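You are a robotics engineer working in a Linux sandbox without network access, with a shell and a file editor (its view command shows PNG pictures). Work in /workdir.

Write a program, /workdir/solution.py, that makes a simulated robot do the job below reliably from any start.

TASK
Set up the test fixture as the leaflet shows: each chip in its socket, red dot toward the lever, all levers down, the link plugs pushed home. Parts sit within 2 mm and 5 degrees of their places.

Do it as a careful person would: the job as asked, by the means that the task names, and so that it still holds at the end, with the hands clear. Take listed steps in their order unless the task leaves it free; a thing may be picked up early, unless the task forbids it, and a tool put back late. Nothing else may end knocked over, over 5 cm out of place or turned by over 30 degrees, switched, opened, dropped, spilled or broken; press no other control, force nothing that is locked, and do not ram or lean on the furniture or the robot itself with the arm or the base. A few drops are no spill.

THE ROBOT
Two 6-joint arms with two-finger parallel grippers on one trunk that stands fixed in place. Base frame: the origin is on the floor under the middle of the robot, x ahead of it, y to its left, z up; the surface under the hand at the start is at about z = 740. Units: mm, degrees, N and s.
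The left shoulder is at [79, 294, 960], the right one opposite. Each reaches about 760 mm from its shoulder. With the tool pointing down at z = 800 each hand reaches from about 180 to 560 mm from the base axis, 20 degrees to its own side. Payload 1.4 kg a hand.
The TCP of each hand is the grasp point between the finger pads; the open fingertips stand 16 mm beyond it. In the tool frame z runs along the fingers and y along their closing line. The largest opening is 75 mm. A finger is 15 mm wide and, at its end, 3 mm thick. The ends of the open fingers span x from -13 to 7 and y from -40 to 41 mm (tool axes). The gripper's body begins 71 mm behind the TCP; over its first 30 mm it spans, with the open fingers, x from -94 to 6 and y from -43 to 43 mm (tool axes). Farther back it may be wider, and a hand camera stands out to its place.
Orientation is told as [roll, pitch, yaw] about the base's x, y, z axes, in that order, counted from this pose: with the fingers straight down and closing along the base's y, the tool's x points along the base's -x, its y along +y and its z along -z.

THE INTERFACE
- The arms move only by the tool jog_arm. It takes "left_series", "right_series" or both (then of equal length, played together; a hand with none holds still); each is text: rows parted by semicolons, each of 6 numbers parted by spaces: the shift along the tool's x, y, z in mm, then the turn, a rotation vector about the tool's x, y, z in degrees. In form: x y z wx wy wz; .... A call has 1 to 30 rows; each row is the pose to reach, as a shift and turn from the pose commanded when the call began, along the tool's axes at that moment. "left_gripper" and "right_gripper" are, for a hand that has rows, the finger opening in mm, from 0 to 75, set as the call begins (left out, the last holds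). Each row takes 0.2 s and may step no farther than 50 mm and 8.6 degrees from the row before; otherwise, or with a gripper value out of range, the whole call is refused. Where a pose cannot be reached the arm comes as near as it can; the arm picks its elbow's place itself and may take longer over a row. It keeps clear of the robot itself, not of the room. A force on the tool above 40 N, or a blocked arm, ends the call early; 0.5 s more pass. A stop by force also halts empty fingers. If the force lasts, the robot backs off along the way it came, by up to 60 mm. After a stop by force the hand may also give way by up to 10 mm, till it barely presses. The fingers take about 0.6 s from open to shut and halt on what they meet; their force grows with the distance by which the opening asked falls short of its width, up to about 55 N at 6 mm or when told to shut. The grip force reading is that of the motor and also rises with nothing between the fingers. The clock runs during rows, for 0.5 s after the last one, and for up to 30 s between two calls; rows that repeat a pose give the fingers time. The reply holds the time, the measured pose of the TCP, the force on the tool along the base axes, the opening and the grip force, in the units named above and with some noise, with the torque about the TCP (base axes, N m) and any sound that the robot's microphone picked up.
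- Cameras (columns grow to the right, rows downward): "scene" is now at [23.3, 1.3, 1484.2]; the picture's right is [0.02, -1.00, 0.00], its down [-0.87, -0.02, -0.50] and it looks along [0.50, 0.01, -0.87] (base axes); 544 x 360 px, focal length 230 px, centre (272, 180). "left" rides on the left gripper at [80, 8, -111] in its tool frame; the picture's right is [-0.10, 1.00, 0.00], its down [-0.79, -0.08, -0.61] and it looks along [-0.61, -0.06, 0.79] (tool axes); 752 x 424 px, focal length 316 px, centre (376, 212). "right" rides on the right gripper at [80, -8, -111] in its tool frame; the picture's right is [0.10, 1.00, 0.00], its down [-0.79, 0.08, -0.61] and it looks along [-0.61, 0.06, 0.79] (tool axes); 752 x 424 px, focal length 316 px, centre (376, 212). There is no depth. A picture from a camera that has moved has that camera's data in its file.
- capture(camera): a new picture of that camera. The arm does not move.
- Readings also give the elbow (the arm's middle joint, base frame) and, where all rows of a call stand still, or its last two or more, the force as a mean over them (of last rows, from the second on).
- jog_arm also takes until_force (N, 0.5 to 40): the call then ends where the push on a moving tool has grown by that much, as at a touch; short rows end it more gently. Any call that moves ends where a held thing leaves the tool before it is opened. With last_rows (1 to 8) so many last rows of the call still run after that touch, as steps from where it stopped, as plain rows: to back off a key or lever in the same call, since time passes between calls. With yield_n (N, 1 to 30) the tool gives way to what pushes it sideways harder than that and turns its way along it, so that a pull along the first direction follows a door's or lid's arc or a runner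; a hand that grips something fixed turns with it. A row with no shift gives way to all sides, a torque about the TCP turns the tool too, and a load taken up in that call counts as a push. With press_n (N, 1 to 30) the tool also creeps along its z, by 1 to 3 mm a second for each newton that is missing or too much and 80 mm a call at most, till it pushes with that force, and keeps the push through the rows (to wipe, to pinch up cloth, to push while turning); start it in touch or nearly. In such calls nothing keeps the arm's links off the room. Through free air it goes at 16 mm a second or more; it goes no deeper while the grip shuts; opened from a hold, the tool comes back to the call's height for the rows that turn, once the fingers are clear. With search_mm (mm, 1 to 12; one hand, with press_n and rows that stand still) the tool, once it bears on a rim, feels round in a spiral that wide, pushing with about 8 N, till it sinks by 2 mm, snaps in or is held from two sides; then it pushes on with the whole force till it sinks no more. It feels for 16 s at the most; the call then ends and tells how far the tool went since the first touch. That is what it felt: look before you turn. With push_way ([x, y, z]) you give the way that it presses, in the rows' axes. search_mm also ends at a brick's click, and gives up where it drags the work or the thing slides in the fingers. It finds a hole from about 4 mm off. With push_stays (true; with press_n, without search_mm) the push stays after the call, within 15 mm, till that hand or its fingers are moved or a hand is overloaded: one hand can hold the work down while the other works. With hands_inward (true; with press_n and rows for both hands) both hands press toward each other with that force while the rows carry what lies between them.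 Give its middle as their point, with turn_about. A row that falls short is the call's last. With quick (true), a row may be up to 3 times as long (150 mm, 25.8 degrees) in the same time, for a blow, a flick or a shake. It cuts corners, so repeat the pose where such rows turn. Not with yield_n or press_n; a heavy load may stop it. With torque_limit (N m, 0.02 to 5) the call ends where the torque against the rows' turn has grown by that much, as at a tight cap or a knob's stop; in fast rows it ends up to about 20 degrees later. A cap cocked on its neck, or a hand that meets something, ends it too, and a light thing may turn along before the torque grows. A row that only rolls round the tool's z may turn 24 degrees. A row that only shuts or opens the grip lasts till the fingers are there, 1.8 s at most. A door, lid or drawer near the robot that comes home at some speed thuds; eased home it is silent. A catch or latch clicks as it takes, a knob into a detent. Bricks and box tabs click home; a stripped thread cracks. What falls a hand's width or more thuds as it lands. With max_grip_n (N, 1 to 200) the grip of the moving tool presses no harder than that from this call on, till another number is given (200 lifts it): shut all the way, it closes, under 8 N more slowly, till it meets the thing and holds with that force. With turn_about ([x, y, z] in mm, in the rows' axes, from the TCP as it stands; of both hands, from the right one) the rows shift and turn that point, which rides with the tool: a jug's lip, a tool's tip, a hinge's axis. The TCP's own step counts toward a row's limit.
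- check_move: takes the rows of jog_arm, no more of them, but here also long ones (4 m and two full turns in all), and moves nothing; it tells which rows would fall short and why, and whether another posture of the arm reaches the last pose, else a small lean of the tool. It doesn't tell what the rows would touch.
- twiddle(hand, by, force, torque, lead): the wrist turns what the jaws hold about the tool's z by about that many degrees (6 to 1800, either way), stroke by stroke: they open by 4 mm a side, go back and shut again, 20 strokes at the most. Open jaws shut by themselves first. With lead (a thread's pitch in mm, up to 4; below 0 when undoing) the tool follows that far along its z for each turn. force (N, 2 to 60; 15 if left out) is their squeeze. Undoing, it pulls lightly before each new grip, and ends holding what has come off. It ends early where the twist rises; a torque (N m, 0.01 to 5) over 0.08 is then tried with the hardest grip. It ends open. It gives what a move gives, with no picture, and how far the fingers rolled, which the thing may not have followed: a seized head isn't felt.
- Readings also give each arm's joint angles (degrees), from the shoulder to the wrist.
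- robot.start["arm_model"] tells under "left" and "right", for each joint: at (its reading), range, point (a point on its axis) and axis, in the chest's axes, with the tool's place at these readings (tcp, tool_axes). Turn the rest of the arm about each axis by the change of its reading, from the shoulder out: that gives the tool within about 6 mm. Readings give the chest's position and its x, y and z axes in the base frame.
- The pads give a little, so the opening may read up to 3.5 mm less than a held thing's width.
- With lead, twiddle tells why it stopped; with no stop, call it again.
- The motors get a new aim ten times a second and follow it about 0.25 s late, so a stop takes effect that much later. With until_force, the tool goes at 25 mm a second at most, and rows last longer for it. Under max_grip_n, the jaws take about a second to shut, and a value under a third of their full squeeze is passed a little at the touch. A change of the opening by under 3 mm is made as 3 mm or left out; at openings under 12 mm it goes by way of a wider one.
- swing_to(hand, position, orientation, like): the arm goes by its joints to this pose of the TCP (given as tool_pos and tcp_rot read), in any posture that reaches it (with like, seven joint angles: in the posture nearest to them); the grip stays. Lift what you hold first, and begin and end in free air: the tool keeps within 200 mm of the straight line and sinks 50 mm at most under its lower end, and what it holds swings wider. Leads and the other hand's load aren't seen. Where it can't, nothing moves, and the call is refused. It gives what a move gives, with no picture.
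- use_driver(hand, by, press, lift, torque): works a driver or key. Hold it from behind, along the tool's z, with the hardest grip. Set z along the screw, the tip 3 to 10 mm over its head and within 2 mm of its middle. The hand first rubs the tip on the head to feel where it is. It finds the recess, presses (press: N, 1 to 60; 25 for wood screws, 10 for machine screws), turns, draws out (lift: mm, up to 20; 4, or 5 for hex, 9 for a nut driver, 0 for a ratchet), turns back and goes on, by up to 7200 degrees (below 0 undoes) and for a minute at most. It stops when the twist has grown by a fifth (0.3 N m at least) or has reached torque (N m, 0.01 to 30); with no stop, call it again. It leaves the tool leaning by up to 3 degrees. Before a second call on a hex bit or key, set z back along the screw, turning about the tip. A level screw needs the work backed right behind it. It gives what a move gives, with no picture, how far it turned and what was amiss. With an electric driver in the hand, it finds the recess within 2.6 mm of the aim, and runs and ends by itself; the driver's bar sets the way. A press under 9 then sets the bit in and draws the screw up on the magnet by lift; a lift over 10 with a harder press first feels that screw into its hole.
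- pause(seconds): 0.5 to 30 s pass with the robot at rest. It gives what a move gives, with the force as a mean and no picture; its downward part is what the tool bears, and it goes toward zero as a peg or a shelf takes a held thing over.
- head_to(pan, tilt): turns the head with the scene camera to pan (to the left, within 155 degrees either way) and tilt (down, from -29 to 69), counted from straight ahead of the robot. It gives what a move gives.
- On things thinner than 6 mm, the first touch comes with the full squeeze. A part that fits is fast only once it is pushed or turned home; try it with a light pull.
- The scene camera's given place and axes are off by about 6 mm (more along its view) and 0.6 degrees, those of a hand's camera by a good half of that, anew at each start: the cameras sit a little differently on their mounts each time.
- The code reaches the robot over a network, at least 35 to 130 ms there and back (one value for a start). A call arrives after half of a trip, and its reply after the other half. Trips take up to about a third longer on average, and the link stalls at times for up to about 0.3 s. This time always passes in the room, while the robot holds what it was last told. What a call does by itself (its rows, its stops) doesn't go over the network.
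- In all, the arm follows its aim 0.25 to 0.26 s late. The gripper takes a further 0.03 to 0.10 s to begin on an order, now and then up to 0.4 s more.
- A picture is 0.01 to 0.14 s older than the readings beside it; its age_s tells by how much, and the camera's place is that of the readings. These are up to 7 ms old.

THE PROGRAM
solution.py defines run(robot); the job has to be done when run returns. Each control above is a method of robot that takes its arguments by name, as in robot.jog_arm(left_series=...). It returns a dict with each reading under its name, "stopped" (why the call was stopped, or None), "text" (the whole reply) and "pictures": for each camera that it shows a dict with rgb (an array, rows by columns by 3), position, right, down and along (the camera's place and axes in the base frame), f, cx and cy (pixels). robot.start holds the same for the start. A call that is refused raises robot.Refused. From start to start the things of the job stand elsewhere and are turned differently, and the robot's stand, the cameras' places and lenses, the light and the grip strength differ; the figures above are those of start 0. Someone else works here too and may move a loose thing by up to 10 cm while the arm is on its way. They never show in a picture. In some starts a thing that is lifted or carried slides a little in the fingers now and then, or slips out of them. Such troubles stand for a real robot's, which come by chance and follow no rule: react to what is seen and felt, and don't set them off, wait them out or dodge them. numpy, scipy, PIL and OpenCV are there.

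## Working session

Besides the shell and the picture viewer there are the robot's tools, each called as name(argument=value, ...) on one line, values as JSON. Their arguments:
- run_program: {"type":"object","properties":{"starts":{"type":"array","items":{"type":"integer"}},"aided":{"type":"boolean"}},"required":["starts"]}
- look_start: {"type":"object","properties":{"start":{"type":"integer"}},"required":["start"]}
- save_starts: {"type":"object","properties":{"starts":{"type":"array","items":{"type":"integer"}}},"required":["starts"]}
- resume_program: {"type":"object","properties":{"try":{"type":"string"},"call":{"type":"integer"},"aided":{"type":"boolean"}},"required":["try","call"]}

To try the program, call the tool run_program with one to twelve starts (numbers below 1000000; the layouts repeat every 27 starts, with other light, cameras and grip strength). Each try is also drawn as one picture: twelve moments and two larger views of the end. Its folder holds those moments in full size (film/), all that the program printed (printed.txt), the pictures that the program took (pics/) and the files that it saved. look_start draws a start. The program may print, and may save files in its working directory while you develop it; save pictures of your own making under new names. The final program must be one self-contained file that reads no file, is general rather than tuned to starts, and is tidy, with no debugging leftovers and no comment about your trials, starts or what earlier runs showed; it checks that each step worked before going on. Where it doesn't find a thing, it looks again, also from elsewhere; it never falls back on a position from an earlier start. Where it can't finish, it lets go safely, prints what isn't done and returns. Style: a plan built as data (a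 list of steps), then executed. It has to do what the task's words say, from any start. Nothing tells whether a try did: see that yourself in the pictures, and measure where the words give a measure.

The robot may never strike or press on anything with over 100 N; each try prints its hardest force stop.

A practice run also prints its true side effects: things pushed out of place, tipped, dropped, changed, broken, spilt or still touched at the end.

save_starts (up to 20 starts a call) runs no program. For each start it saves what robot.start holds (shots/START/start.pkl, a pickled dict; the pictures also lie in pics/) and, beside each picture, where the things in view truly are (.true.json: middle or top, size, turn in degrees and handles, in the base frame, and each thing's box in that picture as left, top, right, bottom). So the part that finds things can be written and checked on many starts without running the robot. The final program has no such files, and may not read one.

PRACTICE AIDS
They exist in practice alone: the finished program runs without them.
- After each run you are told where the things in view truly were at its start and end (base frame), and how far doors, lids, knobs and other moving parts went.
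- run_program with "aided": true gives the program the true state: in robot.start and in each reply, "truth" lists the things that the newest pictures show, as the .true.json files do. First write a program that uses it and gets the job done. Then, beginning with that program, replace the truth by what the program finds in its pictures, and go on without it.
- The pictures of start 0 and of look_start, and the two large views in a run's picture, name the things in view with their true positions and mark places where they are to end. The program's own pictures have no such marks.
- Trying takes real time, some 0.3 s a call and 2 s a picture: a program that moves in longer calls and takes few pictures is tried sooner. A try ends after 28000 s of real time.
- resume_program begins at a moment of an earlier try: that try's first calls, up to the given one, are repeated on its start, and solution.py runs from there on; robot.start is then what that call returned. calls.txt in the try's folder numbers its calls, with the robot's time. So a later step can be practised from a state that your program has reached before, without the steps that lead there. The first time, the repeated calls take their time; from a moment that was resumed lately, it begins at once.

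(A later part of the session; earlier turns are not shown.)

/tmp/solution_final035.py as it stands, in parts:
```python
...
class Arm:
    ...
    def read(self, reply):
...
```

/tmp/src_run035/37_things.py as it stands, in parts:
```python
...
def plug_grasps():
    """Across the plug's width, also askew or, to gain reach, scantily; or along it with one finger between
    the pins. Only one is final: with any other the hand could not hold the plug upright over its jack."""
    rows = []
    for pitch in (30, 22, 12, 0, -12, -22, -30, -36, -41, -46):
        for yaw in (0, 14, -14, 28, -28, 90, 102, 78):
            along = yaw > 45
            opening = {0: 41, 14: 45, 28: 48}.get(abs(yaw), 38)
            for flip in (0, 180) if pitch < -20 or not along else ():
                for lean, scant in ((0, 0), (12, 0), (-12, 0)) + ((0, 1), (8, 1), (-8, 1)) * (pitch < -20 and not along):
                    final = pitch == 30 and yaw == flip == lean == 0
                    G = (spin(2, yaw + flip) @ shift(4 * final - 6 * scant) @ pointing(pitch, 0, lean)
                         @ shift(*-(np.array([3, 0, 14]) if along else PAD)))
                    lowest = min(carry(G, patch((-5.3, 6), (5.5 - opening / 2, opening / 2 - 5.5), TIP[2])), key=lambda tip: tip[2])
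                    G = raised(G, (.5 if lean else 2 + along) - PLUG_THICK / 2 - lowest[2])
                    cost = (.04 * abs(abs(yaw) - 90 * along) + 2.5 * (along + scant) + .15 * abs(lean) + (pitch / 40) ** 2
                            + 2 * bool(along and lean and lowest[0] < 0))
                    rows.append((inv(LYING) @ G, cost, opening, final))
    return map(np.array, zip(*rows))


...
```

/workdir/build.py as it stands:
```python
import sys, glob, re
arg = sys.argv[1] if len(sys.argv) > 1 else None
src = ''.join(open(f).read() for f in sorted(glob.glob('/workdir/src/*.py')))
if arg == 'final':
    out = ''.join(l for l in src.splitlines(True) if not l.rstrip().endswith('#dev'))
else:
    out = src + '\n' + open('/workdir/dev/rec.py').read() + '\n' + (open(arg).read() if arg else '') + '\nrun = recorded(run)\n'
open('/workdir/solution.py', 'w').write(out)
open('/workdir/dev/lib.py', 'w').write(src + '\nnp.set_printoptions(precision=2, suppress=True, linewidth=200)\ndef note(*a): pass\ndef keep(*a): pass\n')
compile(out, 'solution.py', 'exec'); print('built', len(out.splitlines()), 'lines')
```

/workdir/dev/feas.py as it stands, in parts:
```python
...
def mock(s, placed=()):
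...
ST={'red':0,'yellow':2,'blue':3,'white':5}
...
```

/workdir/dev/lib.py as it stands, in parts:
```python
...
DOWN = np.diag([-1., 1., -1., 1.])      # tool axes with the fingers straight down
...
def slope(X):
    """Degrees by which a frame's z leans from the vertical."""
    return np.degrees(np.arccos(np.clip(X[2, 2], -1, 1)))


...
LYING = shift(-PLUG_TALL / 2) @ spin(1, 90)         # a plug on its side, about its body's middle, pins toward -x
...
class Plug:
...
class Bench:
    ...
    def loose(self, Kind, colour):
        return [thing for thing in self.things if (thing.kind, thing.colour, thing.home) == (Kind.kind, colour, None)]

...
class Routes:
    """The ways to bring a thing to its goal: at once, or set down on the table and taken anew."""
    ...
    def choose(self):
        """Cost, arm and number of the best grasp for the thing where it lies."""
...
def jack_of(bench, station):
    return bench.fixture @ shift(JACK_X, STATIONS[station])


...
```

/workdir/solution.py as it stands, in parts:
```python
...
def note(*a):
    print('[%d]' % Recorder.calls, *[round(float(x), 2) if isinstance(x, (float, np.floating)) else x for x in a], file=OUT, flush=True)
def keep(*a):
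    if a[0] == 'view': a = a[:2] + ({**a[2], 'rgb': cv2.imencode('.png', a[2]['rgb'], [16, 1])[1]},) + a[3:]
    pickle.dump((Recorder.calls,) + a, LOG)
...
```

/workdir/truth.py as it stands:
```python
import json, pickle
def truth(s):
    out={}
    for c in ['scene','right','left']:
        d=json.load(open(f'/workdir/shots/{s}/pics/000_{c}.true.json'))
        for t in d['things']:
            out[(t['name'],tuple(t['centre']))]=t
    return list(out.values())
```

```bash
cd /workdir && cat dev/feas.py; cat dev/layout.py | head -30
```

```text
import sys, pickle; sys.path.insert(0,'/workdir/dev'); sys.path.insert(0,'/workdir')
from lib import *
from layout import fixture_of
from truth import truth
class R: pass
def mock(s, placed=()):
    r=R(); r.start=pickle.load(open(f'/workdir/shots/{s}/start.pkl','rb'))
    b=Bench(r); b.fixture=fixture_of(s); b.levers_down=set(range(6))
    for a in b.arms: a.q=PARKED.copy(); a.hub=b.fixture
    P=carry(inv(b.fixture),b.ground.places)
    b.ground.bare=(P[...,0]>-225)&(P[...,0]<330)&(abs(P[...,1])<620)&~((abs(P[...,0])<WALL_X)&(abs(P[...,1])<WALL_Y))
    T=truth(s); h=[t for t in T if 'holder' in t['name']]
    H=level(*h[0]['centre'],h[0]['yaw']) if h else b.fixture@level(-20,-283,0,-90)
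    Q=carry(inv(H),b.ground.places); b.ground.bare&=~((abs(Q[...,0])<30)&(abs(Q[...,1])<85))
    Q=P-[-55,290,0]; b.ground.bare&=~((abs(Q[...,0])<90)&(abs(Q[...,1])<90))
    for k in range(6):
        c=Chip('white',seat_of(b,k)); c.home=k; b.things.append(c)
    for t in T:
        if 'link' in t['name']:
            X=level(*t['centre'][:2],746.5,t['yaw'])@shift(0,-8,0)@spin(2,-90)
            b.things.append(Plug(t['name'].split()[0],X@LYING))
    return b
ST={'red':0,'yellow':2,'blue':3,'white':5}
if __name__=='__main__':
  for s in map(int,sys.argv[1:]) if sys.argv[1:] else range(27):
    b=mock(s); line=f'{s:2d} '
    for c,k in ST.items():
        p=b.loose(Plug,c)
        if not p: line+=f'{c[0]} ? | '; continue
        p=p[0]; out=[]
        for others in (0,1):
            keep_=list(b.things)
            if others:
                b.things=[t for t in b.things if t.home is not None or t is p]
                for c2,k2 in ST.items():
                    if c2!=c: q=Plug(c2,jack_of(b,k2)); q.home=k2; b.things.append(q)
            ro=Routes(b,p,jack_of(b,k)); cost,arm,g=ro.choose(); out.append((cost,arm,g)); b.things=keep_
        (c0,a0,g0),(c1,a1,g1)=out
        line+=f'{c[0]} {c0:5.1f} {a0.side[0] if a0 else "-"}{g0 if g0 is not None else "":>3} /{c1:5.1f} | '
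    print(line,flush=True)
import sys; sys.path.insert(0,'/workdir/dev'); sys.path.insert(0,'/workdir')
from lib import *
from truth import truth
NUM='one two three four five six'.split()
def fixture_of(s):
    L=[t for t in truth(s) if 'lever' in t['name']]
    if not L: return None
    ax=np.array(L[0]['axis']); yaw=np.degrees(np.arctan2(ax[0],-ax[1])); R=spin(2,yaw)[:3,:3]
    c=np.mean([np.array(t['pivot'])-R@[-56,138.5-50*NUM.index(t['name'].split()[1]),7.5] for t in L],0)
    return level(c[0],c[1],773.6,yaw)
if __name__=='__main__':
    from mont import mont
    ims=[]; k=.3
    for s in range(27):
        im=np.full((270,440,3),255,np.uint8); px=lambda P:np.c_[220-P[:,1]*k,275-P[:,0]*k].astype(np.int32)
        def box(M,a,b,col,fill=False,off=0):
            P=px(carry(M,[(-a,-b+off,0),(a,-b+off,0),(a,b+off,0),(-a,b+off,0)])); cv2.fillPoly(im,[P],col) if fill else cv2.polylines(im,[P],True,col,1)
        for y in (300,-300): cv2.circle(im,tuple(px(np.array([[60,y]]))[0].tolist()),int(560*k),(220,220,220),1)
        F=fixture_of(s)
        if F is not None: box(F,84,160,(0,140,0))
        for t in truth(s):
            if 'size' not in t: continue
            M=level(*t['centre'],t['yaw']); a,b,c=np.array(t['size'])/2
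            if 'link' in t['name']:
                col={'red':(0,0,255),'yellow':(0,200,230),'blue':(255,0,0),'white':(120,120,120)}[t['name'].split()[0]]
                box(M,15,13,col,True,-8); box(M,9.5,8,col,False,13)
            elif 'chip rest'==t['name']: box(M,a,b,(0,0,0))
            elif 'holder' in t['name']: box(M,a,b,(150,100,150)); 
            elif 'chip' not in t['name']: box(M,a,b,(200,200,0)); print(s,t['name'],t['centre'],t['yaw'],None if F is None else (inv(F)@M)[:2,3])
        ims.append(im)
```

```bash
cd /workdir && python3 build.py >/dev/null && cat > /tmp/feas2.py <<'E'
import sys; sys.path.insert(0,'/workdir/dev'); sys.path.insert(0,'/workdir')
from feas import *
from multiprocessing import Pool
sl=np.array([slope(LYING@g@DOWN) for g in Plug.grasps]); shallow=(Plug.openings==38)&(sl<27)
base=Plug.grasp_costs.copy()
def one(s):
    b=mock(s); out=[]
    for c,k in ST.items():
        p=b.loose(Plug,c)
        if not p: continue
        p=p[0]; Plug.grasp_costs=base
        c0,a0,g0=Routes(b,p,jack_of(b,k)).choose()
        if g0 is not None and (shallow[g0] or c0>25):
            Plug.grasp_costs=base+np.where(shallow,np.inf,0)
            c1,a1,g1=Routes(b,p,jack_of(b,k)).choose()
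            out.append(f'{s} {c} {c0:.1f} g{g0} shallow={shallow[g0]} -> {c1:.1f} g{g1} slope {sl[g1]:.0f} open {Plug.openings[g1]}')
    return out
with Pool(4) as P:
    for o in P.map(one,range(27)):
        for l in o: print(l)
E
timeout 550 python3 /tmp/feas2.py; python3 build.py final
```

```text
1 red 52.4 g374 shallow=False -> 52.4 g374 slope 38 open 38
15 blue 36.5 g522 shallow=False -> 36.5 g522 slope 46 open 38
15 white 11.8 g213 shallow=True -> 11.9 g291 slope 30 open 38
18 yellow 51.2 g361 shallow=False -> 51.2 g361 slope 38 open 48
18 white 11.9 g213 shallow=True -> 12.4 g291 slope 30 open 38
22 blue 30.3 g442 shallow=False -> 30.3 g442 slope 42 open 48
25 yellow 95.4 g350 shallow=False -> 95.4 g350 slope 38 open 48
built 1962 lines
```

```bash
cd /workdir && python3 - <<'E'
p='src/37_things.py'; s=open(p).read()
old='''    """Across the plug's width, also askew or, to gain reach, scantily; or along it with one finger between
    the pins. Only one is final: with any other the hand could not hold the plug upright over its jack."""'''
new='''    """Across the plug's width, also askew or, to gain reach, scantily; or along it with one finger between
    the pins, tilted so far that it cannot wedge there. Only one is final: with any other the hand could not
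    hold the plug upright over its jack."""'''
assert old in s; s=s.replace(old,new)
old="for flip in (0, 180) if pitch < -20 or not along else ():"
assert old in s; s=s.replace(old,"for flip in (0, 180) if pitch <= -30 or not along else ():")
open(p,'w').write(s)
E
python3 build.py final && python3 -m py_compile solution.py; grep -c "#dev\|note(\|keep(" solution.py; diff /tmp/solution_final035.py solution.py; rm -rf /tmp/src_run040; cp -r src /tmp/src_run040; cp solution.py /tmp/solution_final040.py; md5sum solution.py
```

```text
built 1963 lines
0
94c94
< HIGHEST = np.array([165, 112, 168, 83, 172, 113.])
---
> HIGHEST = np.array([74, 112, 168, 83, 172, 113.])       # the first keeps the arm off the robot's middle
591c591,592
<     the pins. Only one is final: with any other the hand could not hold the plug upright over its jack."""
---
>     the pins, tilted so far that it cannot wedge there. Only one is final: with any other the hand could not
>     hold the plug upright over its jack."""
597c598
<             for flip in (0, 180) if pitch < -20 or not along else ():
---
>             for flip in (0, 180) if pitch <= -30 or not along else ():
890a892,898
>     def arrive(self, G, within):
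>         """Settle at the grasp G. A hand that is held up on the way must not grip: it would slide off and spring down."""
>         if apart(self.pose, G) < 12:
>             self.settle(G, within=within, tries=3)
>         if apart(self.pose, G) > 6.5:
>             raise Trouble(f'the {self.side} hand has met something on its way to a grasp')
> 
1448c1456
<     arm.settle(G, within=thing.care, tries=3)
---
>     arm.arrive(G, thing.care)
1626,1627c1634
<     near, bench.lost_at = bench.lost_at, None
<     things = search(bench, Kind, colour, near)
---
>     things, bench.lost_at = search(bench, Kind, colour, bench.lost_at), None
1661a1669
>             bench.lost_at = None
1811c1819
<             arm.settle(G, within=.8, tries=3)
---
>             arm.arrive(G, .8)
1865a1874
>             arm.glide(bench.above(arm, G, gap + 24), 5)
1868c1877
<             arm.settle(raised(G, gap), within=1, tries=3)
---
>             arm.arrive(raised(G, gap), 1)
43e6c1e032a0f5559f4eda4ff3d957a2  solution.py
```

run_program(starts=[325,326,327,328,339,342,344,345,346,347,349,350])

```text
start 325: the program ran to its end; ended at 1136 s after 704 calls; force stops 0; side effects: none; picture: runs/040_start325/film.png
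truly, at the start (base frame, mm): white chip middle [493.0, 313.0, 755.0], turned -92.0 degrees; purple chip middle [415.0, 363.0, 755.0], turned 88.0 degrees; grey chip middle [491.0, 265.0, 755.0], turned -92.0 degrees; purple chip middle [411.0, 268.0, 755.0], turned -92.0 degrees; white chip middle [413.0, 315.0, 755.0], turned 88.0 degrees; grey chip middle [495.0, 361.0, 755.0], turned -92.0 degrees; red link plug middle [629.0, 48.0, 746.0], turned -40.0 degrees; yellow link plug middle [528.0, -332.0, 746.0], turned -174.0 degrees; blue link plug middle [558.0, -190.0, 746.0], turned 27.0 degrees; white link plug middle [384.0, -103.0, 746.0], turned 159.0 degrees; plug holder middle [490.0, -250.0, 751.0], turned -90.0 degrees; chip rest middle [453.0, 314.0, 748.0], turned -92.0 degrees; socket six lever middle [454.0, -81.0, 801.0], turned to 0.0 degrees (shut 90.0, open 0.0); socket five lever middle [454.0, -31.0, 801.0], turned to 0.0 degrees (shut 90.0, open 0.0)
truly, at the end (base frame, mm): white chip middle [484.0, 155.0, 785.0], turned -90.0 degrees; purple chip middle [485.0, 5.0, 785.0], turned -90.0 degrees; grey chip middle [485.0, 55.0, 785.0], turned -90.0 degrees; purple chip middle [484.0, 105.0, 785.0], turned -90.0 degrees; white chip middle [484.0, -45.0, 785.0], turned -90.0 degrees; grey chip middle [484.0, -95.0, 785.0], turned -90.0 degrees; red link plug middle [565.0, 155.0, 779.0], turned 90.0 degrees; yellow link plug middle [565.0, 55.0, 779.0], turned 90.0 degrees; blue link plug middle [565.0, 5.0, 779.0], turned 90.0 degrees; white link plug middle [565.0, -95.0, 779.0], turned 90.0 degrees; chip rest middle [453.0, 313.0, 748.0], turned -92.0 degrees; plug holder middle [490.0, -250.0, 751.0], turned -90.0 degrees; socket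 two lever middle [434.0, 119.0, 781.0], turned to 90.0 degrees (shut 90.0, open 0.0); socket six lever middle [434.0, -81.0, 781.0], turned to 90.0 degrees (shut 90.0, open 0.0); socket three lever middle [434.0, 69.0, 781.0], turned to 90.0 degrees (shut 90.0, open 0.0)
truly, parts that move: socket six lever turns from 90 (shut) to 0 (open) degrees: 0 at the start, 0 to 90 on the way, 90 at the end; socket five lever turns from 90 (shut) to 0 (open) degrees: 0 at the start, 0 to 90 on the way, 89.9 at the end; socket one lever turns from 90 (shut) to 0 (open) degrees: 0 at the start, 0 to 90 on the way, 90 at the end; socket two lever turns from 90 (shut) to 0 (open) degrees: 0 at the start, 0 to 90 on the way, 90 at the end; socket three lever turns from 90 (shut) to 0 (open) degrees: 0 at the start, 0 to 90 on the way, 90 at the end; socket four lever turns from 90 (shut) to 0 (open) degrees: 0 at the start, 0 to 90 on the way, 90 at the end
The fixture is set up.

start 326: the program ran to its end; ended at 1384 s after 868 calls; force stops 0; side effects: none; picture: runs/040_start326/film.png
truly, at the start (base frame, mm): white chip middle [552.0, 134.0, 755.0], turned -73.0 degrees; purple chip middle [461.0, 157.0, 755.0], turned 107.0 degrees; grey chip middle [566.0, 88.0, 755.0], turned -73.0 degrees; purple chip middle [489.0, 65.0, 755.0], turned -73.0 degrees; white chip middle [475.0, 111.0, 755.0], turned 107.0 degrees; grey chip middle [538.0, 180.0, 755.0], turned -73.0 degrees; red link plug middle [345.0, -515.0, 747.0], turned -30.0 degrees; yellow link plug middle [462.0, -392.0, 746.0], turned -166.0 degrees; blue link plug middle [522.0, -603.0, 746.0], turned -27.0 degrees; white link plug middle [396.0, -122.0, 746.0], turned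 -109.0 degrees; socket six lever middle [454.0, -281.0, 801.0], turned to 0.0 degrees (shut 90.0, open 0.0); socket five lever middle [454.0, -231.0, 801.0], turned to 0.0 degrees (shut 90.0, open 0.0); socket four lever middle [454.0, -182.0, 801.0], turned to 0.0 degrees (shut 90.0, open 0.0); socket two lever middle [454.0, -82.0, 801.0], turned to 0.0 degrees (shut 90.0, open 0.0); plug holder middle [414.0, -475.0, 751.0], turned -96.0 degrees; socket one lever middle [454.0, -31.0, 801.0], turned to 0.0 degrees (shut 90.0, open 0.0)
truly, at the end (base frame, mm): white chip middle [484.0, -45.0, 785.0], turned -90.0 degrees; purple chip middle [484.0, -195.0, 785.0], turned -90.0 degrees; grey chip middle [484.0, -295.0, 785.0], turned -90.0 degrees; purple chip middle [485.0, -95.0, 785.0], turned -90.0 degrees; white chip middle [485.0, -246.0, 785.0], turned -90.0 degrees; grey chip middle [484.0, -146.0, 785.0], turned -90.0 degrees; red link plug middle [565.0, -45.0, 779.0], turned 90.0 degrees; yellow link plug middle [565.0, -145.0, 779.0], turned 90.0 degrees; blue link plug middle [565.0, -195.0, 779.0], turned 90.0 degrees; white link plug middle [565.0, -295.0, 779.0], turned 90.0 degrees; socket six lever middle [434.0, -281.0, 781.0], turned to 90.0 degrees (shut 90.0, open 0.0); plug holder middle [414.0, -475.0, 751.0], turned -96.0 degrees; socket five lever middle [434.0, -231.0, 781.0], turned to 90.0 degrees (shut 90.0, open 0.0); socket four lever middle [434.0, -182.0, 781.0], turned to 90.0 degrees (shut 90.0, open 0.0); socket three lever middle [434.0, -131.0, 781.0], turned to 90.0 degrees (shut 90.0, open 0.0); socket two lever middle [434.0, -82.0, 781.0], turned to 90.0 degrees (shut 90.0, open 0.0)
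truly, parts that move: socket six lever turns from 90 (shut) to 0 (open) degrees: 0 at the start, 0 to 90 on the way, 90 at the end; socket five lever turns from 90 (shut) to 0 (open) degrees: 0 at the start, 0 to 90 on the way, 90 at the end; socket four lever turns from 90 (shut) to 0 (open) degrees: 0 at the start, 0 to 90 on the way, 90 at the end; socket two lever turns from 90 (shut) to 0 (open) degrees: 0 at the start, 0 to 90 on the way, 90 at the end; socket one lever turns from 90 (shut) to 0 (open) degrees: 0 at the start, 0 to 89.1 on the way, 89.1 at the end; socket three lever turns from 90 (shut) to 0 (open) degrees: 0 at the start, 0 to 90 on the way, 90 at the end
The fixture is set up.

start 327: the program ran to its end; ended at 1328 s after 817 calls; force stops 0; side effects: none; picture: runs/040_start327/film.png
truly, at the start (base frame, mm): white chip middle [519.0, 237.0, 755.0], turned -62.0 degrees; purple chip middle [426.0, 242.0, 755.0], turned 118.0 degrees; grey chip middle [541.0, 194.0, 755.0], turned -62.0 degrees; purple chip middle [470.0, 157.0, 755.0], turned -62.0 degrees; white chip middle [448.0, 200.0, 755.0], turned 118.0 degrees; grey chip middle [497.0, 279.0, 755.0], turned -62.0 degrees; red link plug middle [507.0, -294.0, 746.0], turned -47.0 degrees; yellow link plug middle [645.0, -242.0, 746.0], turned 15.0 degrees; blue link plug middle [646.0, -165.0, 746.0], turned 77.0 degrees; white link plug middle [688.0, -353.0, 746.0], turned -104.0 degrees; plug holder middle [490.0, -350.0, 751.0], turned -90.0 degrees; socket six lever middle [454.0, -181.0, 801.0], turned to 0.0 degrees (shut 90.0, open 0.0); chip rest middle [484.0, 218.0, 748.0], turned -62.0 degrees; socket five lever middle [454.0, -131.0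, 801.0], turned to 0.0 degrees (shut 90.0, open 0.0)
truly, at the end (base frame, mm): white chip middle [485.0, 55.0, 785.0], turned -90.0 degrees; purple chip middle [484.0, 5.0, 785.0], turned -90.0 degrees; grey chip middle [484.0, -44.0, 785.0], turned -90.0 degrees; purple chip middle [484.0, -95.0, 785.0], turned -90.0 degrees; white chip middle [484.0, -145.0, 785.0], turned -90.0 degrees; grey chip middle [485.0, -196.0, 785.0], turned -90.0 degrees; red link plug middle [565.0, 55.0, 779.0], turned 90.0 degrees; yellow link plug middle [565.0, -45.0, 779.0], turned 90.0 degrees; blue link plug middle [565.0, -95.0, 779.0], turned 90.0 degrees; white link plug middle [565.0, -195.0, 779.0], turned 90.0 degrees; plug holder middle [490.0, -350.0, 751.0], turned -90.0 degrees; socket six lever middle [434.0, -181.0, 781.0], turned to 90.0 degrees (shut 90.0, open 0.0); chip rest middle [482.0, 220.0, 748.0], turned -62.0 degrees; socket five lever middle [434.0, -131.0, 781.0], turned to 90.0 degrees (shut 90.0, open 0.0)
truly, parts that move: socket six lever turns from 90 (shut) to 0 (open) degrees: 0 at the start, 0 to 90 on the way, 90 at the end; socket five lever turns from 90 (shut) to 0 (open) degrees: 0 at the start, 0 to 90 on the way, 90 at the end; socket one lever turns from 90 (shut) to 0 (open) degrees: 0 at the start, 0 to 90 on the way, 90 at the end; socket four lever turns from 90 (shut) to 0 (open) degrees: 0 at the start, 0 to 90 on the way, 90 at the end; socket two lever turns from 90 (shut) to 0 (open) degrees: 0 at the start, 0 to 90 on the way, 90 at the end; socket three lever turns from 90 (shut) to 0 (open) degrees: 0 at the start, 0 to 90 on the way, 90 at the end
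The fixture is set up.

start 328: the program ran to its end; ended at 1326 s after 831 calls; force stops 0; side effects: none; picture: runs/040_start328/film.png
truly, at the start (base frame, mm): white chip middle [526.0, 251.0, 755.0], turned -83.0 degrees; purple chip middle [441.0, 289.0, 755.0], turned 97.0 degrees; grey chip middle [532.0, 203.0, 755.0], turned -83.0 degrees; purple chip middle [453.0, 193.0, 755.0], turned -83.0 degrees; white chip middle [447.0, 241.0, 755.0], turned 97.0 degrees; grey chip middle [521.0, 298.0, 755.0], turned -83.0 degrees; red link plug middle [351.0, -144.0, 746.0], turned -102.0 degrees; yellow link plug middle [611.0, -345.0, 746.0], turned -55.0 degrees; blue link plug middle [497.0, -424.0, 746.0], turned 53.0 degrees; white link plug middle [375.0, -10.0, 746.0], turned -137.0 degrees; socket five lever middle [454.0, -131.0, 801.0], turned to 0.0 degrees (shut 90.0, open 0.0); socket four lever middle [454.0, -82.0, 801.0], turned to 0.0 degrees (shut 90.0, open 0.0); socket six lever middle [454.0, -181.0, 801.0], turned to 0.0 degrees (shut 90.0, open 0.0); socket three lever middle [454.0, -31.0, 801.0], turned to 0.0 degrees (shut 90.0, open 0.0); socket one lever middle [454.0, 69.0, 801.0], turned to 0.0 degrees (shut 90.0, open 0.0); chip rest middle [487.0, 246.0, 748.0], turned -83.0 degrees
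truly, at the end (base frame, mm): white chip middle [485.0, 55.0, 785.0], turned -90.0 degrees; purple chip middle [485.0, -95.0, 785.0], turned -90.0 degrees; grey chip middle [484.0, -45.0, 785.0], turned -90.0 degrees; purple chip middle [485.0, 5.0, 785.0], turned -90.0 degrees; white chip middle [484.0, -145.0, 785.0], turned -90.0 degrees; grey chip middle [485.0, -195.0, 785.0], turned -90.0 degrees; red link plug middle [565.0, 55.0, 779.0], turned 90.0 degrees; yellow link plug middle [565.0, -45.0, 779.0], turned 90.0 degrees; blue link plug middle [565.0, -95.0, 779.0], turned 90.0 degrees; white link plug middle [565.0, -195.0, 779.0], turned 90.0 degrees; plug holder middle [490.0, -350.0, 751.0], turned -90.0 degrees; socket six lever middle [434.0, -181.0, 781.0], turned to 90.0 degrees (shut 90.0, open 0.0); chip rest middle [486.0, 247.0, 748.0], turned -83.0 degrees; socket five lever middle [434.0, -131.0, 781.0], turned to 89.8 degrees (shut 90.0, open 0.0)
truly, parts that move: socket five lever turns from 90 (shut) to 0 (open) degrees: 0 at the start, 0 to 89.9 on the way, 89.8 at the end; socket four lever turns from 90 (shut) to 0 (open) degrees: 0 at the start, 0 to 90 on the way, 90 at the end; socket six lever turns from 90 (shut) to 0 (open) degrees: 0 at the start, 0 to 90 on the way, 90 at the end; socket three lever turns from 90 (shut) to 0 (open) degrees: 0 at the start, 0 to 90 on the way, 90 at the end; socket one lever turns from 90 (shut) to 0 (open) degrees: 0 at the start, 0 to 89.9 on the way, 89.9 at the end; socket two lever turns from 90 (shut) to 0 (open) degrees: 0 at the start, 0 to 90 on the way, 90 at the end
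The fixture is set up.

start 339: the program ran to its end; ended at 1362 s after 806 calls; force stops 0; side effects: none; picture: runs/040_start339/film.png
truly, at the start (base frame, mm): white chip middle [601.0, 167.0, 755.0], turned -106.0 degrees; purple chip middle [537.0, 235.0, 755.0], turned 74.0 degrees; grey chip middle [588.0, 121.0, 755.0], turned -106.0 degrees; purple chip middle [511.0, 143.0, 755.0], turned -106.0 degrees; white chip middle [524.0, 189.0, 755.0], turned 74.0 degrees; grey chip middle [614.0, 213.0, 755.0], turned -106.0 degrees; red link plug middle [397.0, -337.0, 746.0], turned -63.0 degrees; yellow link plug middle [678.0, -333.0, 746.0], turned -113.0 degrees; blue link plug middle [734.0, -424.0, 746.0], turned -10.0 degrees; white link plug middle [616.0, -299.0, 746.0], turned 163.0 degrees; socket six lever middle [454.0, -231.0, 801.0], turned to 0.0 degrees (shut 90.0, open 0.0); socket five lever middle [454.0, -181.0, 801.0], turned to 0.0 degrees (shut 90.0, open 0.0); socket four lever middle [454.0, -131.0, 801.0], turned to 0.0 degrees (shut 90.0, open 0.0); socket three lever middle [454.0, -81.0, 801.0], turned to 0.0 degrees (shut 90.0, open 0.0); socket two lever middle [454.0, -31.0, 801.0], turned to 0.0 degrees (shut 90.0, open 0.0); socket one lever middle [454.0, 19.0, 801.0], turned to 0.0 degrees (shut 90.0, open 0.0)
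truly, at the end (base frame, mm): white chip middle [485.0, -195.0, 785.0], turned -90.0 degrees; purple chip middle [485.0, -145.0, 785.0], turned -90.0 degrees; grey chip middle [484.0, -95.0, 785.0], turned -90.0 degrees; purple chip middle [484.0, -45.0, 785.0], turned -90.0 degrees; white chip middle [484.0, 5.0, 785.0], turned -89.0 degrees; grey chip middle [485.0, -245.0, 785.0], turned -90.0 degrees; red link plug middle [565.0, 5.0, 779.0], turned 90.0 degrees; yellow link plug middle [565.0, -95.0, 779.0], turned 90.0 degrees; blue link plug middle [565.0, -145.0, 779.0], turned 90.0 degrees; white link plug middle [565.0, -245.0, 779.0], turned 90.0 degrees; socket six lever middle [434.0, -231.0, 781.0], turned to 90.0 degrees (shut 90.0, open 0.0); plug holder middle [490.0, -400.0, 751.0], turned -90.0 degrees; socket five lever middle [434.0, -181.0, 781.0], turned to 90.0 degrees (shut 90.0, open 0.0); socket four lever middle [434.0, -131.0, 781.0], turned to 90.0 degrees (shut 90.0, open 0.0); chip rest middle [562.0, 178.0, 748.0], turned -106.0 degrees
truly, parts that move: socket six lever turns from 90 (shut) to 0 (open) degrees: 0 at the start, 0 to 90 on the way, 90 at the end; socket five lever turns from 90 (shut) to 0 (open) degrees: 0 at the start, 0 to 90 on the way, 90 at the end; socket four lever turns from 90 (shut) to 0 (open) degrees: 0 at the start, 0 to 90 on the way, 90 at the end; socket three lever turns from 90 (shut) to 0 (open) degrees: 0 at the start, 0 to 90 on the way, 90 at the end; socket two lever turns from 90 (shut) to 0 (open) degrees: 0 at the start, 0 to 90 on the way, 90 at the end; socket one lever turns from 90 (shut) to 0 (open) degrees: 0 at the start, 0 to 90 on the way, 90 at the end
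The fixture is set up.

start 342: the program ran to its end; ended at 1391 s after 873 calls; force stops 0; side effects: none; picture: runs/040_start342/film.png
truly, at the start (base frame, mm): white chip middle [630.0, 333.0, 755.0], turned -81.0 degrees; purple chip middle [543.0, 368.0, 755.0], turned 99.0 degrees; grey chip middle [637.0, 285.0, 755.0], turned -81.0 degrees; purple chip middle [558.0, 273.0, 755.0], turned -81.0 degrees; white chip middle [551.0, 321.0, 755.0], turned 99.0 degrees; grey chip middle [622.0, 380.0, 755.0], turned -81.0 degrees; red link plug middle [653.0, -294.0, 746.0], turned 13.0 degrees; yellow link plug middle [631.0, -7.0, 746.0], turned -36.0 degrees; blue link plug middle [331.0, -78.0, 746.0], turned -143.0 degrees; white link plug middle [438.0, -156.0, 746.0], turned -105.0 degrees; plug holder middle [490.0, -250.0, 751.0], turned -90.0 degrees; socket six lever middle [454.0, -81.0, 801.0], turned to 0.0 degrees (shut 90.0, open 0.0); socket one lever middle [454.0, 169.0, 801.0], turned to 0.0 degrees (shut 90.0, open 0.0)
truly, at the end (base frame, mm): white chip middle [485.0, -45.0, 785.0], turned -90.0 degrees; purple chip middle [485.0, 105.0, 785.0], turned -90.0 degrees; grey chip middle [484.0, -95.0, 785.0], turned -91.0 degrees; purple chip middle [485.0, 5.0, 785.0], turned -90.0 degrees; white chip middle [484.0, 155.0, 785.0], turned -90.0 degrees; grey chip middle [484.0, 56.0, 785.0], turned -90.0 degrees; red link plug middle [565.0, 155.0, 779.0], turned 90.0 degrees; yellow link plug middle [565.0, 55.0, 779.0], turned 90.0 degrees; blue link plug middle [565.0, 5.0, 779.0], turned 90.0 degrees; white link plug middle [565.0, -95.0, 779.0], turned 90.0 degrees; plug holder middle [490.0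, -250.0, 751.0], turned -90.0 degrees; chip rest middle [590.0, 327.0, 748.0], turned -81.0 degrees
truly, parts that move: socket six lever turns from 90 (shut) to 0 (open) degrees: 0 at the start, 0 to 90 on the way, 90 at the end; socket one lever turns from 90 (shut) to 0 (open) degrees: 0 at the start, 0 to 90 on the way, 90 at the end; socket two lever turns from 90 (shut) to 0 (open) degrees: 0 at the start, 0 to 90 on the way, 90 at the end; socket three lever turns from 90 (shut) to 0 (open) degrees: 0 at the start, 0 to 90 on the way, 90 at the end; socket four lever turns from 90 (shut) to 0 (open) degrees: 0 at the start, 0 to 90 on the way, 90 at the end; socket five lever turns from 90 (shut) to 0 (open) degrees: 0 at the start, 0 to 90 on the way, 90 at the end
The fixture is set up.

start 344: the program ran to its end; ended at 1365 s after 844 calls; force stops 0; side effects: none; picture: runs/040_start344/film.png
truly, at the start (base frame, mm): white chip middle [429.0, 219.0, 755.0], turned -75.0 degrees; purple chip middle [339.0, 244.0, 755.0], turned 105.0 degrees; grey chip middle [441.0, 172.0, 755.0], turned -75.0 degrees; purple chip middle [364.0, 151.0, 755.0], turned -75.0 degrees; white chip middle [351.0, 198.0, 755.0], turned 105.0 degrees; grey chip middle [416.0, 265.0, 755.0], turned -75.0 degrees; red link plug middle [686.0, -318.0, 746.0], turned -72.0 degrees; yellow link plug middle [399.0, -329.0, 746.0], turned 72.0 degrees; blue link plug middle [675.0, -201.0, 746.0], turned -1.0 degrees; white link plug middle [616.0, -332.0, 746.0], turned -41.0 degrees; socket one lever middle [454.0, 19.0, 801.0], turned to 0.0 degrees (shut 90.0, open 0.0); chip rest middle [390.0, 208.0, 748.0], turned -75.0 degrees; socket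 two lever middle [454.0, -31.0, 801.0], turned to 0.0 degrees (shut 90.0, open 0.0); socket three lever middle [454.0, -81.0, 801.0], turned to 0.0 degrees (shut 90.0, open 0.0); plug holder middle [490.0, -400.0, 751.0], turned -90.0 degrees; socket four lever middle [454.0, -131.0, 801.0], turned to 0.0 degrees (shut 90.0, open 0.0)
truly, at the end (base frame, mm): white chip middle [484.0, 5.0, 785.0], turned -90.0 degrees; purple chip middle [484.0, -145.0, 785.0], turned -90.0 degrees; grey chip middle [485.0, -94.0, 785.0], turned -90.0 degrees; purple chip middle [485.0, -45.0, 785.0], turned -90.0 degrees; white chip middle [484.0, -195.0, 785.0], turned -90.0 degrees; grey chip middle [484.0, -245.0, 785.0], turned -90.0 degrees; red link plug middle [565.0, 5.0, 779.0], turned 90.0 degrees; yellow link plug middle [565.0, -95.0, 779.0], turned 90.0 degrees; blue link plug middle [565.0, -145.0, 779.0], turned 90.0 degrees; white link plug middle [565.0, -245.0, 779.0], turned 90.0 degrees; socket six lever middle [434.0, -231.0, 781.0], turned to 90.0 degrees (shut 90.0, open 0.0); plug holder middle [490.0, -400.0, 751.0], turned -90.0 degrees; socket five lever middle [434.0, -181.0, 781.0], turned to 90.0 degrees (shut 90.0, open 0.0); chip rest middle [390.0, 209.0, 748.0], turned -75.0 degrees; socket four lever middle [434.0, -131.0, 781.0], turned to 90.0 degrees (shut 90.0, open 0.0); socket three lever middle [434.0, -81.0, 781.0], turned to 89.2 degrees (shut 90.0, open 0.0)
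truly, parts that move: socket one lever turns from 90 (shut) to 0 (open) degrees: 0 at the start, 0 to 90 on the way, 90 at the end; socket two lever turns from 90 (shut) to 0 (open) degrees: 0 at the start, 0 to 90 on the way, 90 at the end; socket three lever turns from 90 (shut) to 0 (open) degrees: 0 at the start, 0 to 89.2 on the way, 89.2 at the end; socket four lever turns from 90 (shut) to 0 (open) degrees: 0 at the start, 0 to 90 on the way, 90 at the end; socket six lever turns from 90 (shut) to 0 (open) degrees: 0 at the start, 0 to 90 on the way, 90 at the end; socket five lever turns from 90 (shut) to 0 (open) degrees: 0 at the start, 0 to 90 on the way, 90 at the end
The fixture is set up.

start 345: the program ran to its end; ended at 1296 s after 791 calls; force stops 0; side effects: none; picture: runs/040_start345/film.png
truly, at the start (base frame, mm): white chip middle [600.0, 279.0, 755.0], turned -78.0 degrees; purple chip middle [512.0, 309.0, 755.0], turned 102.0 degrees; grey chip middle [610.0, 232.0, 755.0], turned -78.0 degrees; purple chip middle [532.0, 215.0, 755.0], turned -78.0 degrees; white chip middle [522.0, 262.0, 755.0], turned 102.0 degrees; grey chip middle [590.0, 326.0, 755.0], turned -78.0 degrees; red link plug middle [675.0, -251.0, 746.0], turned 6.0 degrees; yellow link plug middle [620.0, -258.0, 746.0], turned -161.0 degrees; blue link plug middle [378.0, 57.0, 746.0], turned -151.0 degrees; white link plug middle [349.0, -274.0, 746.0], turned 13.0 degrees; socket five lever middle [454.0, -81.0, 801.0], turned to 0.0 degrees (shut 90.0, open 0.0); socket four lever middle [454.0, -31.0, 801.0], turned to 0.0 degrees (shut 90.0, open 0.0); socket six lever middle [454.0, -131.0, 801.0], turned to 0.0 degrees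 (shut 90.0, open 0.0); socket three lever middle [454.0, 19.0, 801.0], turned to 0.0 degrees (shut 90.0, open 0.0); socket two lever middle [454.0, 69.0, 801.0], turned to 0.0 degrees (shut 90.0, open 0.0); socket one lever middle [454.0, 119.0, 801.0], turned to 0.0 degrees (shut 90.0, open 0.0)
truly, at the end (base frame, mm): white chip middle [485.0, 105.0, 785.0], turned -90.0 degrees; purple chip middle [485.0, -45.0, 785.0], turned -90.0 degrees; grey chip middle [484.0, 5.0, 785.0], turned -90.0 degrees; purple chip middle [484.0, 55.0, 785.0], turned -90.0 degrees; white chip middle [484.0, -95.0, 785.0], turned -90.0 degrees; grey chip middle [485.0, -145.0, 785.0], turned -90.0 degrees; red link plug middle [565.0, 105.0, 779.0], turned 90.0 degrees; yellow link plug middle [565.0, 5.0, 779.0], turned 90.0 degrees; blue link plug middle [565.0, -45.0, 779.0], turned 90.0 degrees; white link plug middle [565.0, -145.0, 779.0], turned 90.0 degrees; plug holder middle [490.0, -300.0, 751.0], turned -90.0 degrees; socket six lever middle [434.0, -131.0, 781.0], turned to 90.0 degrees (shut 90.0, open 0.0); chip rest middle [560.0, 272.0, 748.0], turned -78.0 degrees; socket five lever middle [434.0, -81.0, 781.0], turned to 89.2 degrees (shut 90.0, open 0.0)
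truly, parts that move: socket five lever turns from 90 (shut) to 0 (open) degrees: 0 at the start, 0 to 89.2 on the way, 89.2 at the end; socket four lever turns from 90 (shut) to 0 (open) degrees: 0 at the start, 0 to 90 on the way, 89.9 at the end; socket six lever turns from 90 (shut) to 0 (open) degrees: 0 at the start, 0 to 90 on the way, 90 at the end; socket three lever turns from 90 (shut) to 0 (open) degrees: 0 at the start, 0 to 89.8 on the way, 89.8 at the end; socket two lever turns from 90 (shut) to 0 (open) degrees: 0 at the start, 0 to 90 on the way, 90 at the end; socket one lever turns from 90 (shut) to 0 (open) degrees: 0 at the start, 0 to 90 on the way, 90 at the end
The fixture is set up.

start 346: the program ran to its end; ended at 1344 s after 802 calls; force stops 0; side effects: none; picture: runs/040_start346/film.png
truly, at the start (base frame, mm): white chip middle [448.0, 255.0, 755.0], turned -96.0 degrees; purple chip middle [373.0, 311.0, 755.0], turned 84.0 degrees; grey chip middle [443.0, 208.0, 755.0], turned -96.0 degrees; purple chip middle [363.0, 215.0, 755.0], turned -96.0 degrees; white chip middle [368.0, 263.0, 755.0], turned 84.0 degrees; grey chip middle [452.0, 303.0, 755.0], turned -96.0 degrees; red link plug middle [622.0, -301.0, 746.0], turned 104.0 degrees; yellow link plug middle [644.0, -187.0, 746.0], turned 26.0 degrees; blue link plug middle [671.0, 0.0, 746.0], turned -98.0 degrees; white link plug middle [700.0, -422.0, 746.0], turned -168.0 degrees; socket one lever middle [454.0, 69.0, 801.0], turned to 0.0 degrees (shut 90.0, open 0.0); socket two lever middle [454.0, 19.0, 801.0], turned to 0.0 degrees (shut 90.0, open 0.0); plug holder middle [490.0, -350.0, 751.0], turned -90.0 degrees; chip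 rest middle [408.0, 259.0, 748.0], turned -96.0 degrees; socket three lever middle [454.0, -31.0, 801.0], turned to 0.0 degrees (shut 90.0, open 0.0); socket six lever middle [454.0, -181.0, 801.0], turned to 0.0 degrees (shut 90.0, open 0.0)
truly, at the end (base frame, mm): white chip middle [485.0, -144.0, 785.0], turned -90.0 degrees; purple chip middle [484.0, -95.0, 785.0], turned -90.0 degrees; grey chip middle [484.0, -45.0, 785.0], turned -90.0 degrees; purple chip middle [484.0, 5.0, 785.0], turned -90.0 degrees; white chip middle [484.0, 55.0, 785.0], turned -90.0 degrees; grey chip middle [485.0, -195.0, 785.0], turned -90.0 degrees; red link plug middle [565.0, 55.0, 779.0], turned 90.0 degrees; yellow link plug middle [565.0, -45.0, 779.0], turned 90.0 degrees; blue link plug middle [565.0, -95.0, 779.0], turned 90.0 degrees; white link plug middle [565.0, -195.0, 779.0], turned 90.0 degrees; plug holder middle [490.0, -350.0, 751.0], turned -90.0 degrees; chip rest middle [408.0, 259.0, 748.0], turned -95.0 degrees; socket six lever middle [434.0, -181.0, 781.0], turned to 90.0 degrees (shut 90.0, open 0.0); socket five lever middle [434.0, -131.0, 781.0], turned to 90.0 degrees (shut 90.0, open 0.0); socket four lever middle [434.0, -81.0, 781.0], turned to 90.0 degrees (shut 90.0, open 0.0)
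truly, parts that move: socket one lever turns from 90 (shut) to 0 (open) degrees: 0 at the start, 0 to 90 on the way, 90 at the end; socket two lever turns from 90 (shut) to 0 (open) degrees: 0 at the start, 0 to 90 on the way, 90 at the end; socket three lever turns from 90 (shut) to 0 (open) degrees: 0 at the start, 0 to 90 on the way, 90 at the end; socket six lever turns from 90 (shut) to 0 (open) degrees: 0 at the start, 0 to 90 on the way, 90 at the end; socket five lever turns from 90 (shut) to 0 (open) degrees: 0 at the start, 0 to 90 on the way, 90 at the end; socket four lever turns from 90 (shut) to 0 (open) degrees: 0 at the start, 0 to 90 on the way, 90 at the end
The fixture is set up.

start 347: the program ran to its end; ended at 1217 s after 766 calls; force stops 0; side effects: none; picture: runs/040_start347/film.png
truly, at the start (base frame, mm): white chip middle [458.0, 313.0, 755.0], turned -64.0 degrees; purple chip middle [365.0, 321.0, 755.0], turned 116.0 degrees; grey chip middle [480.0, 270.0, 755.0], turned -64.0 degrees; purple chip middle [408.0, 235.0, 755.0], turned -64.0 degrees; white chip middle [387.0, 278.0, 755.0], turned 116.0 degrees; grey chip middle [437.0, 356.0, 755.0], turned -64.0 degrees; red link plug middle [664.0, -121.0, 746.0], turned -112.0 degrees; yellow link plug middle [675.0, -273.0, 746.0], turned 133.0 degrees; blue link plug middle [432.0, -314.0, 750.0], turned 51.0 degrees; white link plug middle [619.0, -189.0, 746.0], turned 0.0 degrees; socket six lever middle [454.0, -81.0, 801.0], turned to 0.0 degrees (shut 90.0, open 0.0); socket five lever middle [454.0, -31.0, 801.0], turned to 0.0 degrees (shut 90.0, open 0.0); socket four lever middle [454.0, 19.0, 801.0], turned to 0.0 degrees (shut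 90.0, open 0.0); socket three lever middle [454.0, 69.0, 801.0], turned to 0.0 degrees (shut 90.0, open 0.0); socket two lever middle [454.0, 119.0, 801.0], turned to 0.0 degrees (shut 90.0, open 0.0); plug holder middle [448.0, -262.0, 751.0], turned -61.0 degrees
truly, at the end (base frame, mm): white chip middle [484.0, 155.0, 785.0], turned -90.0 degrees; purple chip middle [484.0, 5.0, 785.0], turned -90.0 degrees; grey chip middle [484.0, 55.0, 785.0], turned -89.0 degrees; purple chip middle [484.0, 105.0, 785.0], turned -90.0 degrees; white chip middle [484.0, -45.0, 785.0], turned -90.0 degrees; grey chip middle [484.0, -95.0, 785.0], turned -90.0 degrees; red link plug middle [565.0, 155.0, 779.0], turned 90.0 degrees; yellow link plug middle [565.0, 55.0, 779.0], turned 90.0 degrees; blue link plug middle [565.0, 5.0, 779.0], turned 90.0 degrees; white link plug middle [565.0, -95.0, 779.0], turned 90.0 degrees; chip rest middle [422.0, 296.0, 748.0], turned -64.0 degrees; plug holder middle [448.0, -262.0, 751.0], turned -61.0 degrees
truly, parts that move: socket six lever turns from 90 (shut) to 0 (open) degrees: 0 at the start, 0 to 89.4 on the way, 89.4 at the end; socket five lever turns from 90 (shut) to 0 (open) degrees: 0 at the start, 0 to 90 on the way, 89.9 at the end; socket four lever turns from 90 (shut) to 0 (open) degrees: 0 at the start, 0 to 90 on the way, 90 at the end; socket three lever turns from 90 (shut) to 0 (open) degrees: 0 at the start, 0 to 90 on the way, 90 at the end; socket two lever turns from 90 (shut) to 0 (open) degrees: 0 at the start, 0 to 90 on the way, 90 at the end; socket one lever turns from 90 (shut) to 0 (open) degrees: 0 at the start, 0 to 90 on the way, 90 at the end
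The fixture is set up.

start 349: the program ran to its end; ended at 1235 s after 755 calls; force stops 0; side effects: none; picture: runs/040_start349/film.png
truly, at the start (base frame, mm): grey chip middle [237.0, 534.0, 755.0], turned -16.0 degrees; purple chip middle [214.0, 458.0, 755.0], turned -16.0 degrees; red link plug middle [324.0, 173.0, 746.0], turned 73.0 degrees; yellow link plug middle [663.0, 154.0, 747.0], turned -139.0 degrees; blue link plug middle [470.0, 431.0, 746.0], turned 122.0 degrees; white link plug middle [465.0, 85.0, 746.0], turned -106.0 degrees; socket one lever middle [273.0, 369.0, 801.0], turned to 0.0 degrees (shut 90.0, open 0.0); socket two lever middle [308.0, 334.0, 801.0], turned to 0.0 degrees (shut 90.0, open 0.0); socket three lever middle [343.0, 299.0, 801.0], turned to 0.0 degrees (shut 90.0, open 0.0); socket four lever middle [379.0, 263.0, 801.0], turned to 0.0 degrees (shut 90.0, open 0.0); chip rest middle [179.0, 510.0, 748.0], turned -16.0 degrees; socket six lever middle [449.0, 193.0, 801.0], turned to 0.0 degrees (shut 90.0, open 0.0); socket five lever middle [414.0, 228.0, 801.0], turned to 0.0 degrees (shut 90.0, open 0.0); leaflet middle [689.0, 461.0, 873.0], turned -57.0 degrees
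truly, at the end (base frame, mm): white chip middle [303.0, 381.0, 785.0], turned -45.0 degrees; purple chip middle [409.0, 275.0, 785.0], turned -45.0 degrees; grey chip middle [374.0, 310.0, 785.0], turned -45.0 degrees; purple chip middle [338.0, 346.0, 785.0], turned -45.0 degrees; white chip middle [445.0, 240.0, 785.0], turned -45.0 degrees; grey chip middle [480.0, 204.0, 785.0], turned -44.0 degrees; red link plug middle [361.0, 439.0, 779.0], turned 135.0 degrees; yellow link plug middle [431.0, 368.0, 779.0], turned 135.0 degrees; blue link plug middle [467.0, 332.0, 779.0], turned 135.0 degrees; white link plug middle [537.0, 262.0, 779.0], turned 135.0 degrees; chip rest middle [179.0, 510.0, 748.0], turned -17.0 degrees; leaflet middle [689.0, 461.0, 873.0], turned -57.0 degrees
truly, parts that move: socket one lever turns from 90 (shut) to 0 (open) degrees: 0 at the start, 0 to 89.1 on the way, 89.1 at the end; socket two lever turns from 90 (shut) to 0 (open) degrees: 0 at the start, 0 to 90 on the way, 90 at the end; socket three lever turns from 90 (shut) to 0 (open) degrees: 0 at the start, 0 to 90 on the way, 90 at the end; socket four lever turns from 90 (shut) to 0 (open) degrees: 0 at the start, 0 to 90 on the way, 90 at the end; socket six lever turns from 90 (shut) to 0 (open) degrees: 0 at the start, 0 to 88.7 on the way, 88.6 at the end; socket five lever turns from 90 (shut) to 0 (open) degrees: 0 at the start, 0 to 90 on the way, 90 at the end
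The fixture is set up.

start 350: the program ran to its end; ended at 1247 s after 770 calls; force stops 0; side effects: none; picture: runs/040_start350/film.png
truly, at the start (base frame, mm): white chip middle [641.0, 285.0, 755.0], turned -83.0 degrees; purple chip middle [555.0, 323.0, 755.0], turned 97.0 degrees; grey chip middle [647.0, 238.0, 755.0], turned -83.0 degrees; purple chip middle [568.0, 228.0, 755.0], turned -83.0 degrees; white chip middle [561.0, 275.0, 755.0], turned 97.0 degrees; grey chip middle [635.0, 333.0, 755.0], turned -83.0 degrees; red link plug middle [403.0, -379.0, 746.0], turned 172.0 degrees; yellow link plug middle [658.0, -29.0, 746.0], turned -38.0 degrees; blue link plug middle [634.0, -196.0, 746.0], turned 44.0 degrees; white link plug middle [322.0, -45.0, 746.0], turned -80.0 degrees; socket six lever middle [454.0, -131.0, 801.0], turned to 0.0 degrees (shut 90.0, open 0.0); socket five lever middle [454.0, -81.0, 801.0], turned to 0.0 degrees (shut 90.0, open 0.0); socket four lever middle [454.0, -31.0, 801.0], turned to 0.0 degrees (shut 90.0, open 0.0); socket three lever middle [454.0, 19.0, 801.0], turned to 0.0 degrees (shut 90.0, open 0.0); socket two lever middle [454.0, 69.0, 801.0], turned to 0.0 degrees (shut 90.0, open 0.0); socket one lever middle [454.0, 119.0, 801.0], turned to 0.0 degrees (shut 90.0, open 0.0)
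truly, at the end (base frame, mm): white chip middle [484.0, -95.0, 785.0], turned -90.0 degrees; purple chip middle [484.0, -44.0, 785.0], turned -90.0 degrees; grey chip middle [485.0, -145.0, 785.0], turned -90.0 degrees; purple chip middle [485.0, 55.0, 785.0], turned -90.0 degrees; white chip middle [484.0, 105.0, 785.0], turned -90.0 degrees; grey chip middle [484.0, 5.0, 785.0], turned -90.0 degrees; red link plug middle [565.0, 105.0, 779.0], turned 90.0 degrees; yellow link plug middle [565.0, 5.0, 779.0], turned 90.0 degrees; blue link plug middle [565.0, -45.0, 779.0], turned 90.0 degrees; white link plug middle [565.0, -145.0, 779.0], turned 90.0 degrees; plug holder middle [490.0, -300.0, 751.0], turned -90.0 degrees; socket six lever middle [434.0, -131.0, 781.0], turned to 90.0 degrees (shut 90.0, open 0.0); socket one lever middle [434.0, 119.0, 781.0], turned to 90.0 degrees (shut 90.0, open 0.0); socket five lever middle [434.0, -81.0, 781.0], turned to 90.0 degrees (shut 90.0, open 0.0); chip rest middle [601.0, 281.0, 748.0], turned -83.0 degrees
truly, parts that move: socket six lever turns from 90 (shut) to 0 (open) degrees: 0 at the start, 0 to 90 on the way, 90 at the end; socket five lever turns from 90 (shut) to 0 (open) degrees: 0 at the start, 0 to 90 on the way, 90 at the end; socket four lever turns from 90 (shut) to 0 (open) degrees: 0 at the start, 0 to 90 on the way, 89.9 at the end; socket three lever turns from 90 (shut) to 0 (open) degrees: 0 at the start, 0 to 90 on the way, 90 at the end; socket two lever turns from 90 (shut) to 0 (open) degrees: 0 at the start, 0 to 90 on the way, 90 at the end; socket one lever turns from 90 (shut) to 0 (open) degrees: 0 at the start, 0 to 90 on the way, 90 at the end
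The fixture is set up.
```

```bash
cd /workdir && md5sum solution.py /tmp/solution_final040.py runs/040_start325/solution.py; python3 - <<'E'
import json,glob,numpy as np
for d in sorted(glob.glob('runs/040_start*')):
    calls={int(l.split()[0]):l.split() for l in open(d+'/calls.txt')}
    pics=sorted(glob.glob(d+'/pics/*.json'),key=lambda p:int(p.split('/')[-1].split('_')[0]))[3:]
    caps=[n for n in calls if calls[n][3]=='capture']
    # offset between picture number and call number jumps where a call was stopped or took several parts
    high=[(p.split('/')[-1][:-5],int(json.load(open(p))['position'][2])) for c,p in zip(caps,pics) if c>70 and json.load(open(p))['position'][2]>955]
    sw=[n for n in calls if calls[n][3]=='swing_to' and n>20]
    # a swing that is followed by a picture of the same arm as before it is a regain, not a parking
    side={c:p.split('_')[-1][:-5] for c,p in zip(caps,pics)}; name=dict(zip(caps,[p.split('/')[-1][:-5] for p in pics]))
    reg=[]
    for n in sw:
        a=max(c for c in caps if c<n); b=min([c for c in caps if c>n],default=None)
        if b and side[a]==side[b]: reg.append((n,name[a],name[b]))
    print(d[-3:],len(calls),'high views',[h[0] for h in high],'regains',reg)
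E
```

```text
43e6c1e032a0f5559f4eda4ff3d957a2  solution.py
43e6c1e032a0f5559f4eda4ff3d957a2  /tmp/solution_final040.py
43e6c1e032a0f5559f4eda4ff3d957a2  runs/040_start325/solution.py
325 704 high views ['203_left', '205_left', '207_left', '210_left', '212_left'] regains []
326 868 high views ['237_right', '288_right', '349_right', '402_right', '404_right'] regains []
327 817 high views ['171_left', '269_left', '272_left', '274_left', '276_left', '323_right', '400_right'] regains []
328 831 high views ['343_left', '345_left', '347_left', '349_left', '397_right'] regains []
339 806 high views ['172_left', '351_right', '353_right', '402_right'] regains []
342 873 high views ['123_left', '178_left', '180_left', '182_left', '310_left', '312_left', '314_left', '316_left'] regains [(694, '744_right', '749_right')]
344 844 high views ['220_right', '222_right', '224_right', '341_right', '343_right', '345_right', '350_left', '353_left', '399_right', '718_right'] regains []
345 791 high views ['253_right', '309_right', '313_left', '316_left'] regains []
346 802 high views ['256_right', '261_left', '323_right', '603_right', '734_right'] regains []
347 766 high views ['105_left', '148_left', '150_left', '153_left', '180_right', '182_right'] regains []
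349 755 high views ['096_right', '102_left', '107_left', '109_left', '111_left', '139_left', '150_left', '160_left', '162_left', '195_left', '238_left', '289_left', '324_left', '326_left', '328_left', '332_left', '334_left', '336_left', '338_left', '340_left', '343_left', '368_left', '370_left', '411_left'] regains []
350 770 high views ['109_left', '139_left', '141_left', '244_left', '246_left', '248_left', '250_left', '330_right', '637_right'] regains [(584, '633_right', '637_right')]
```

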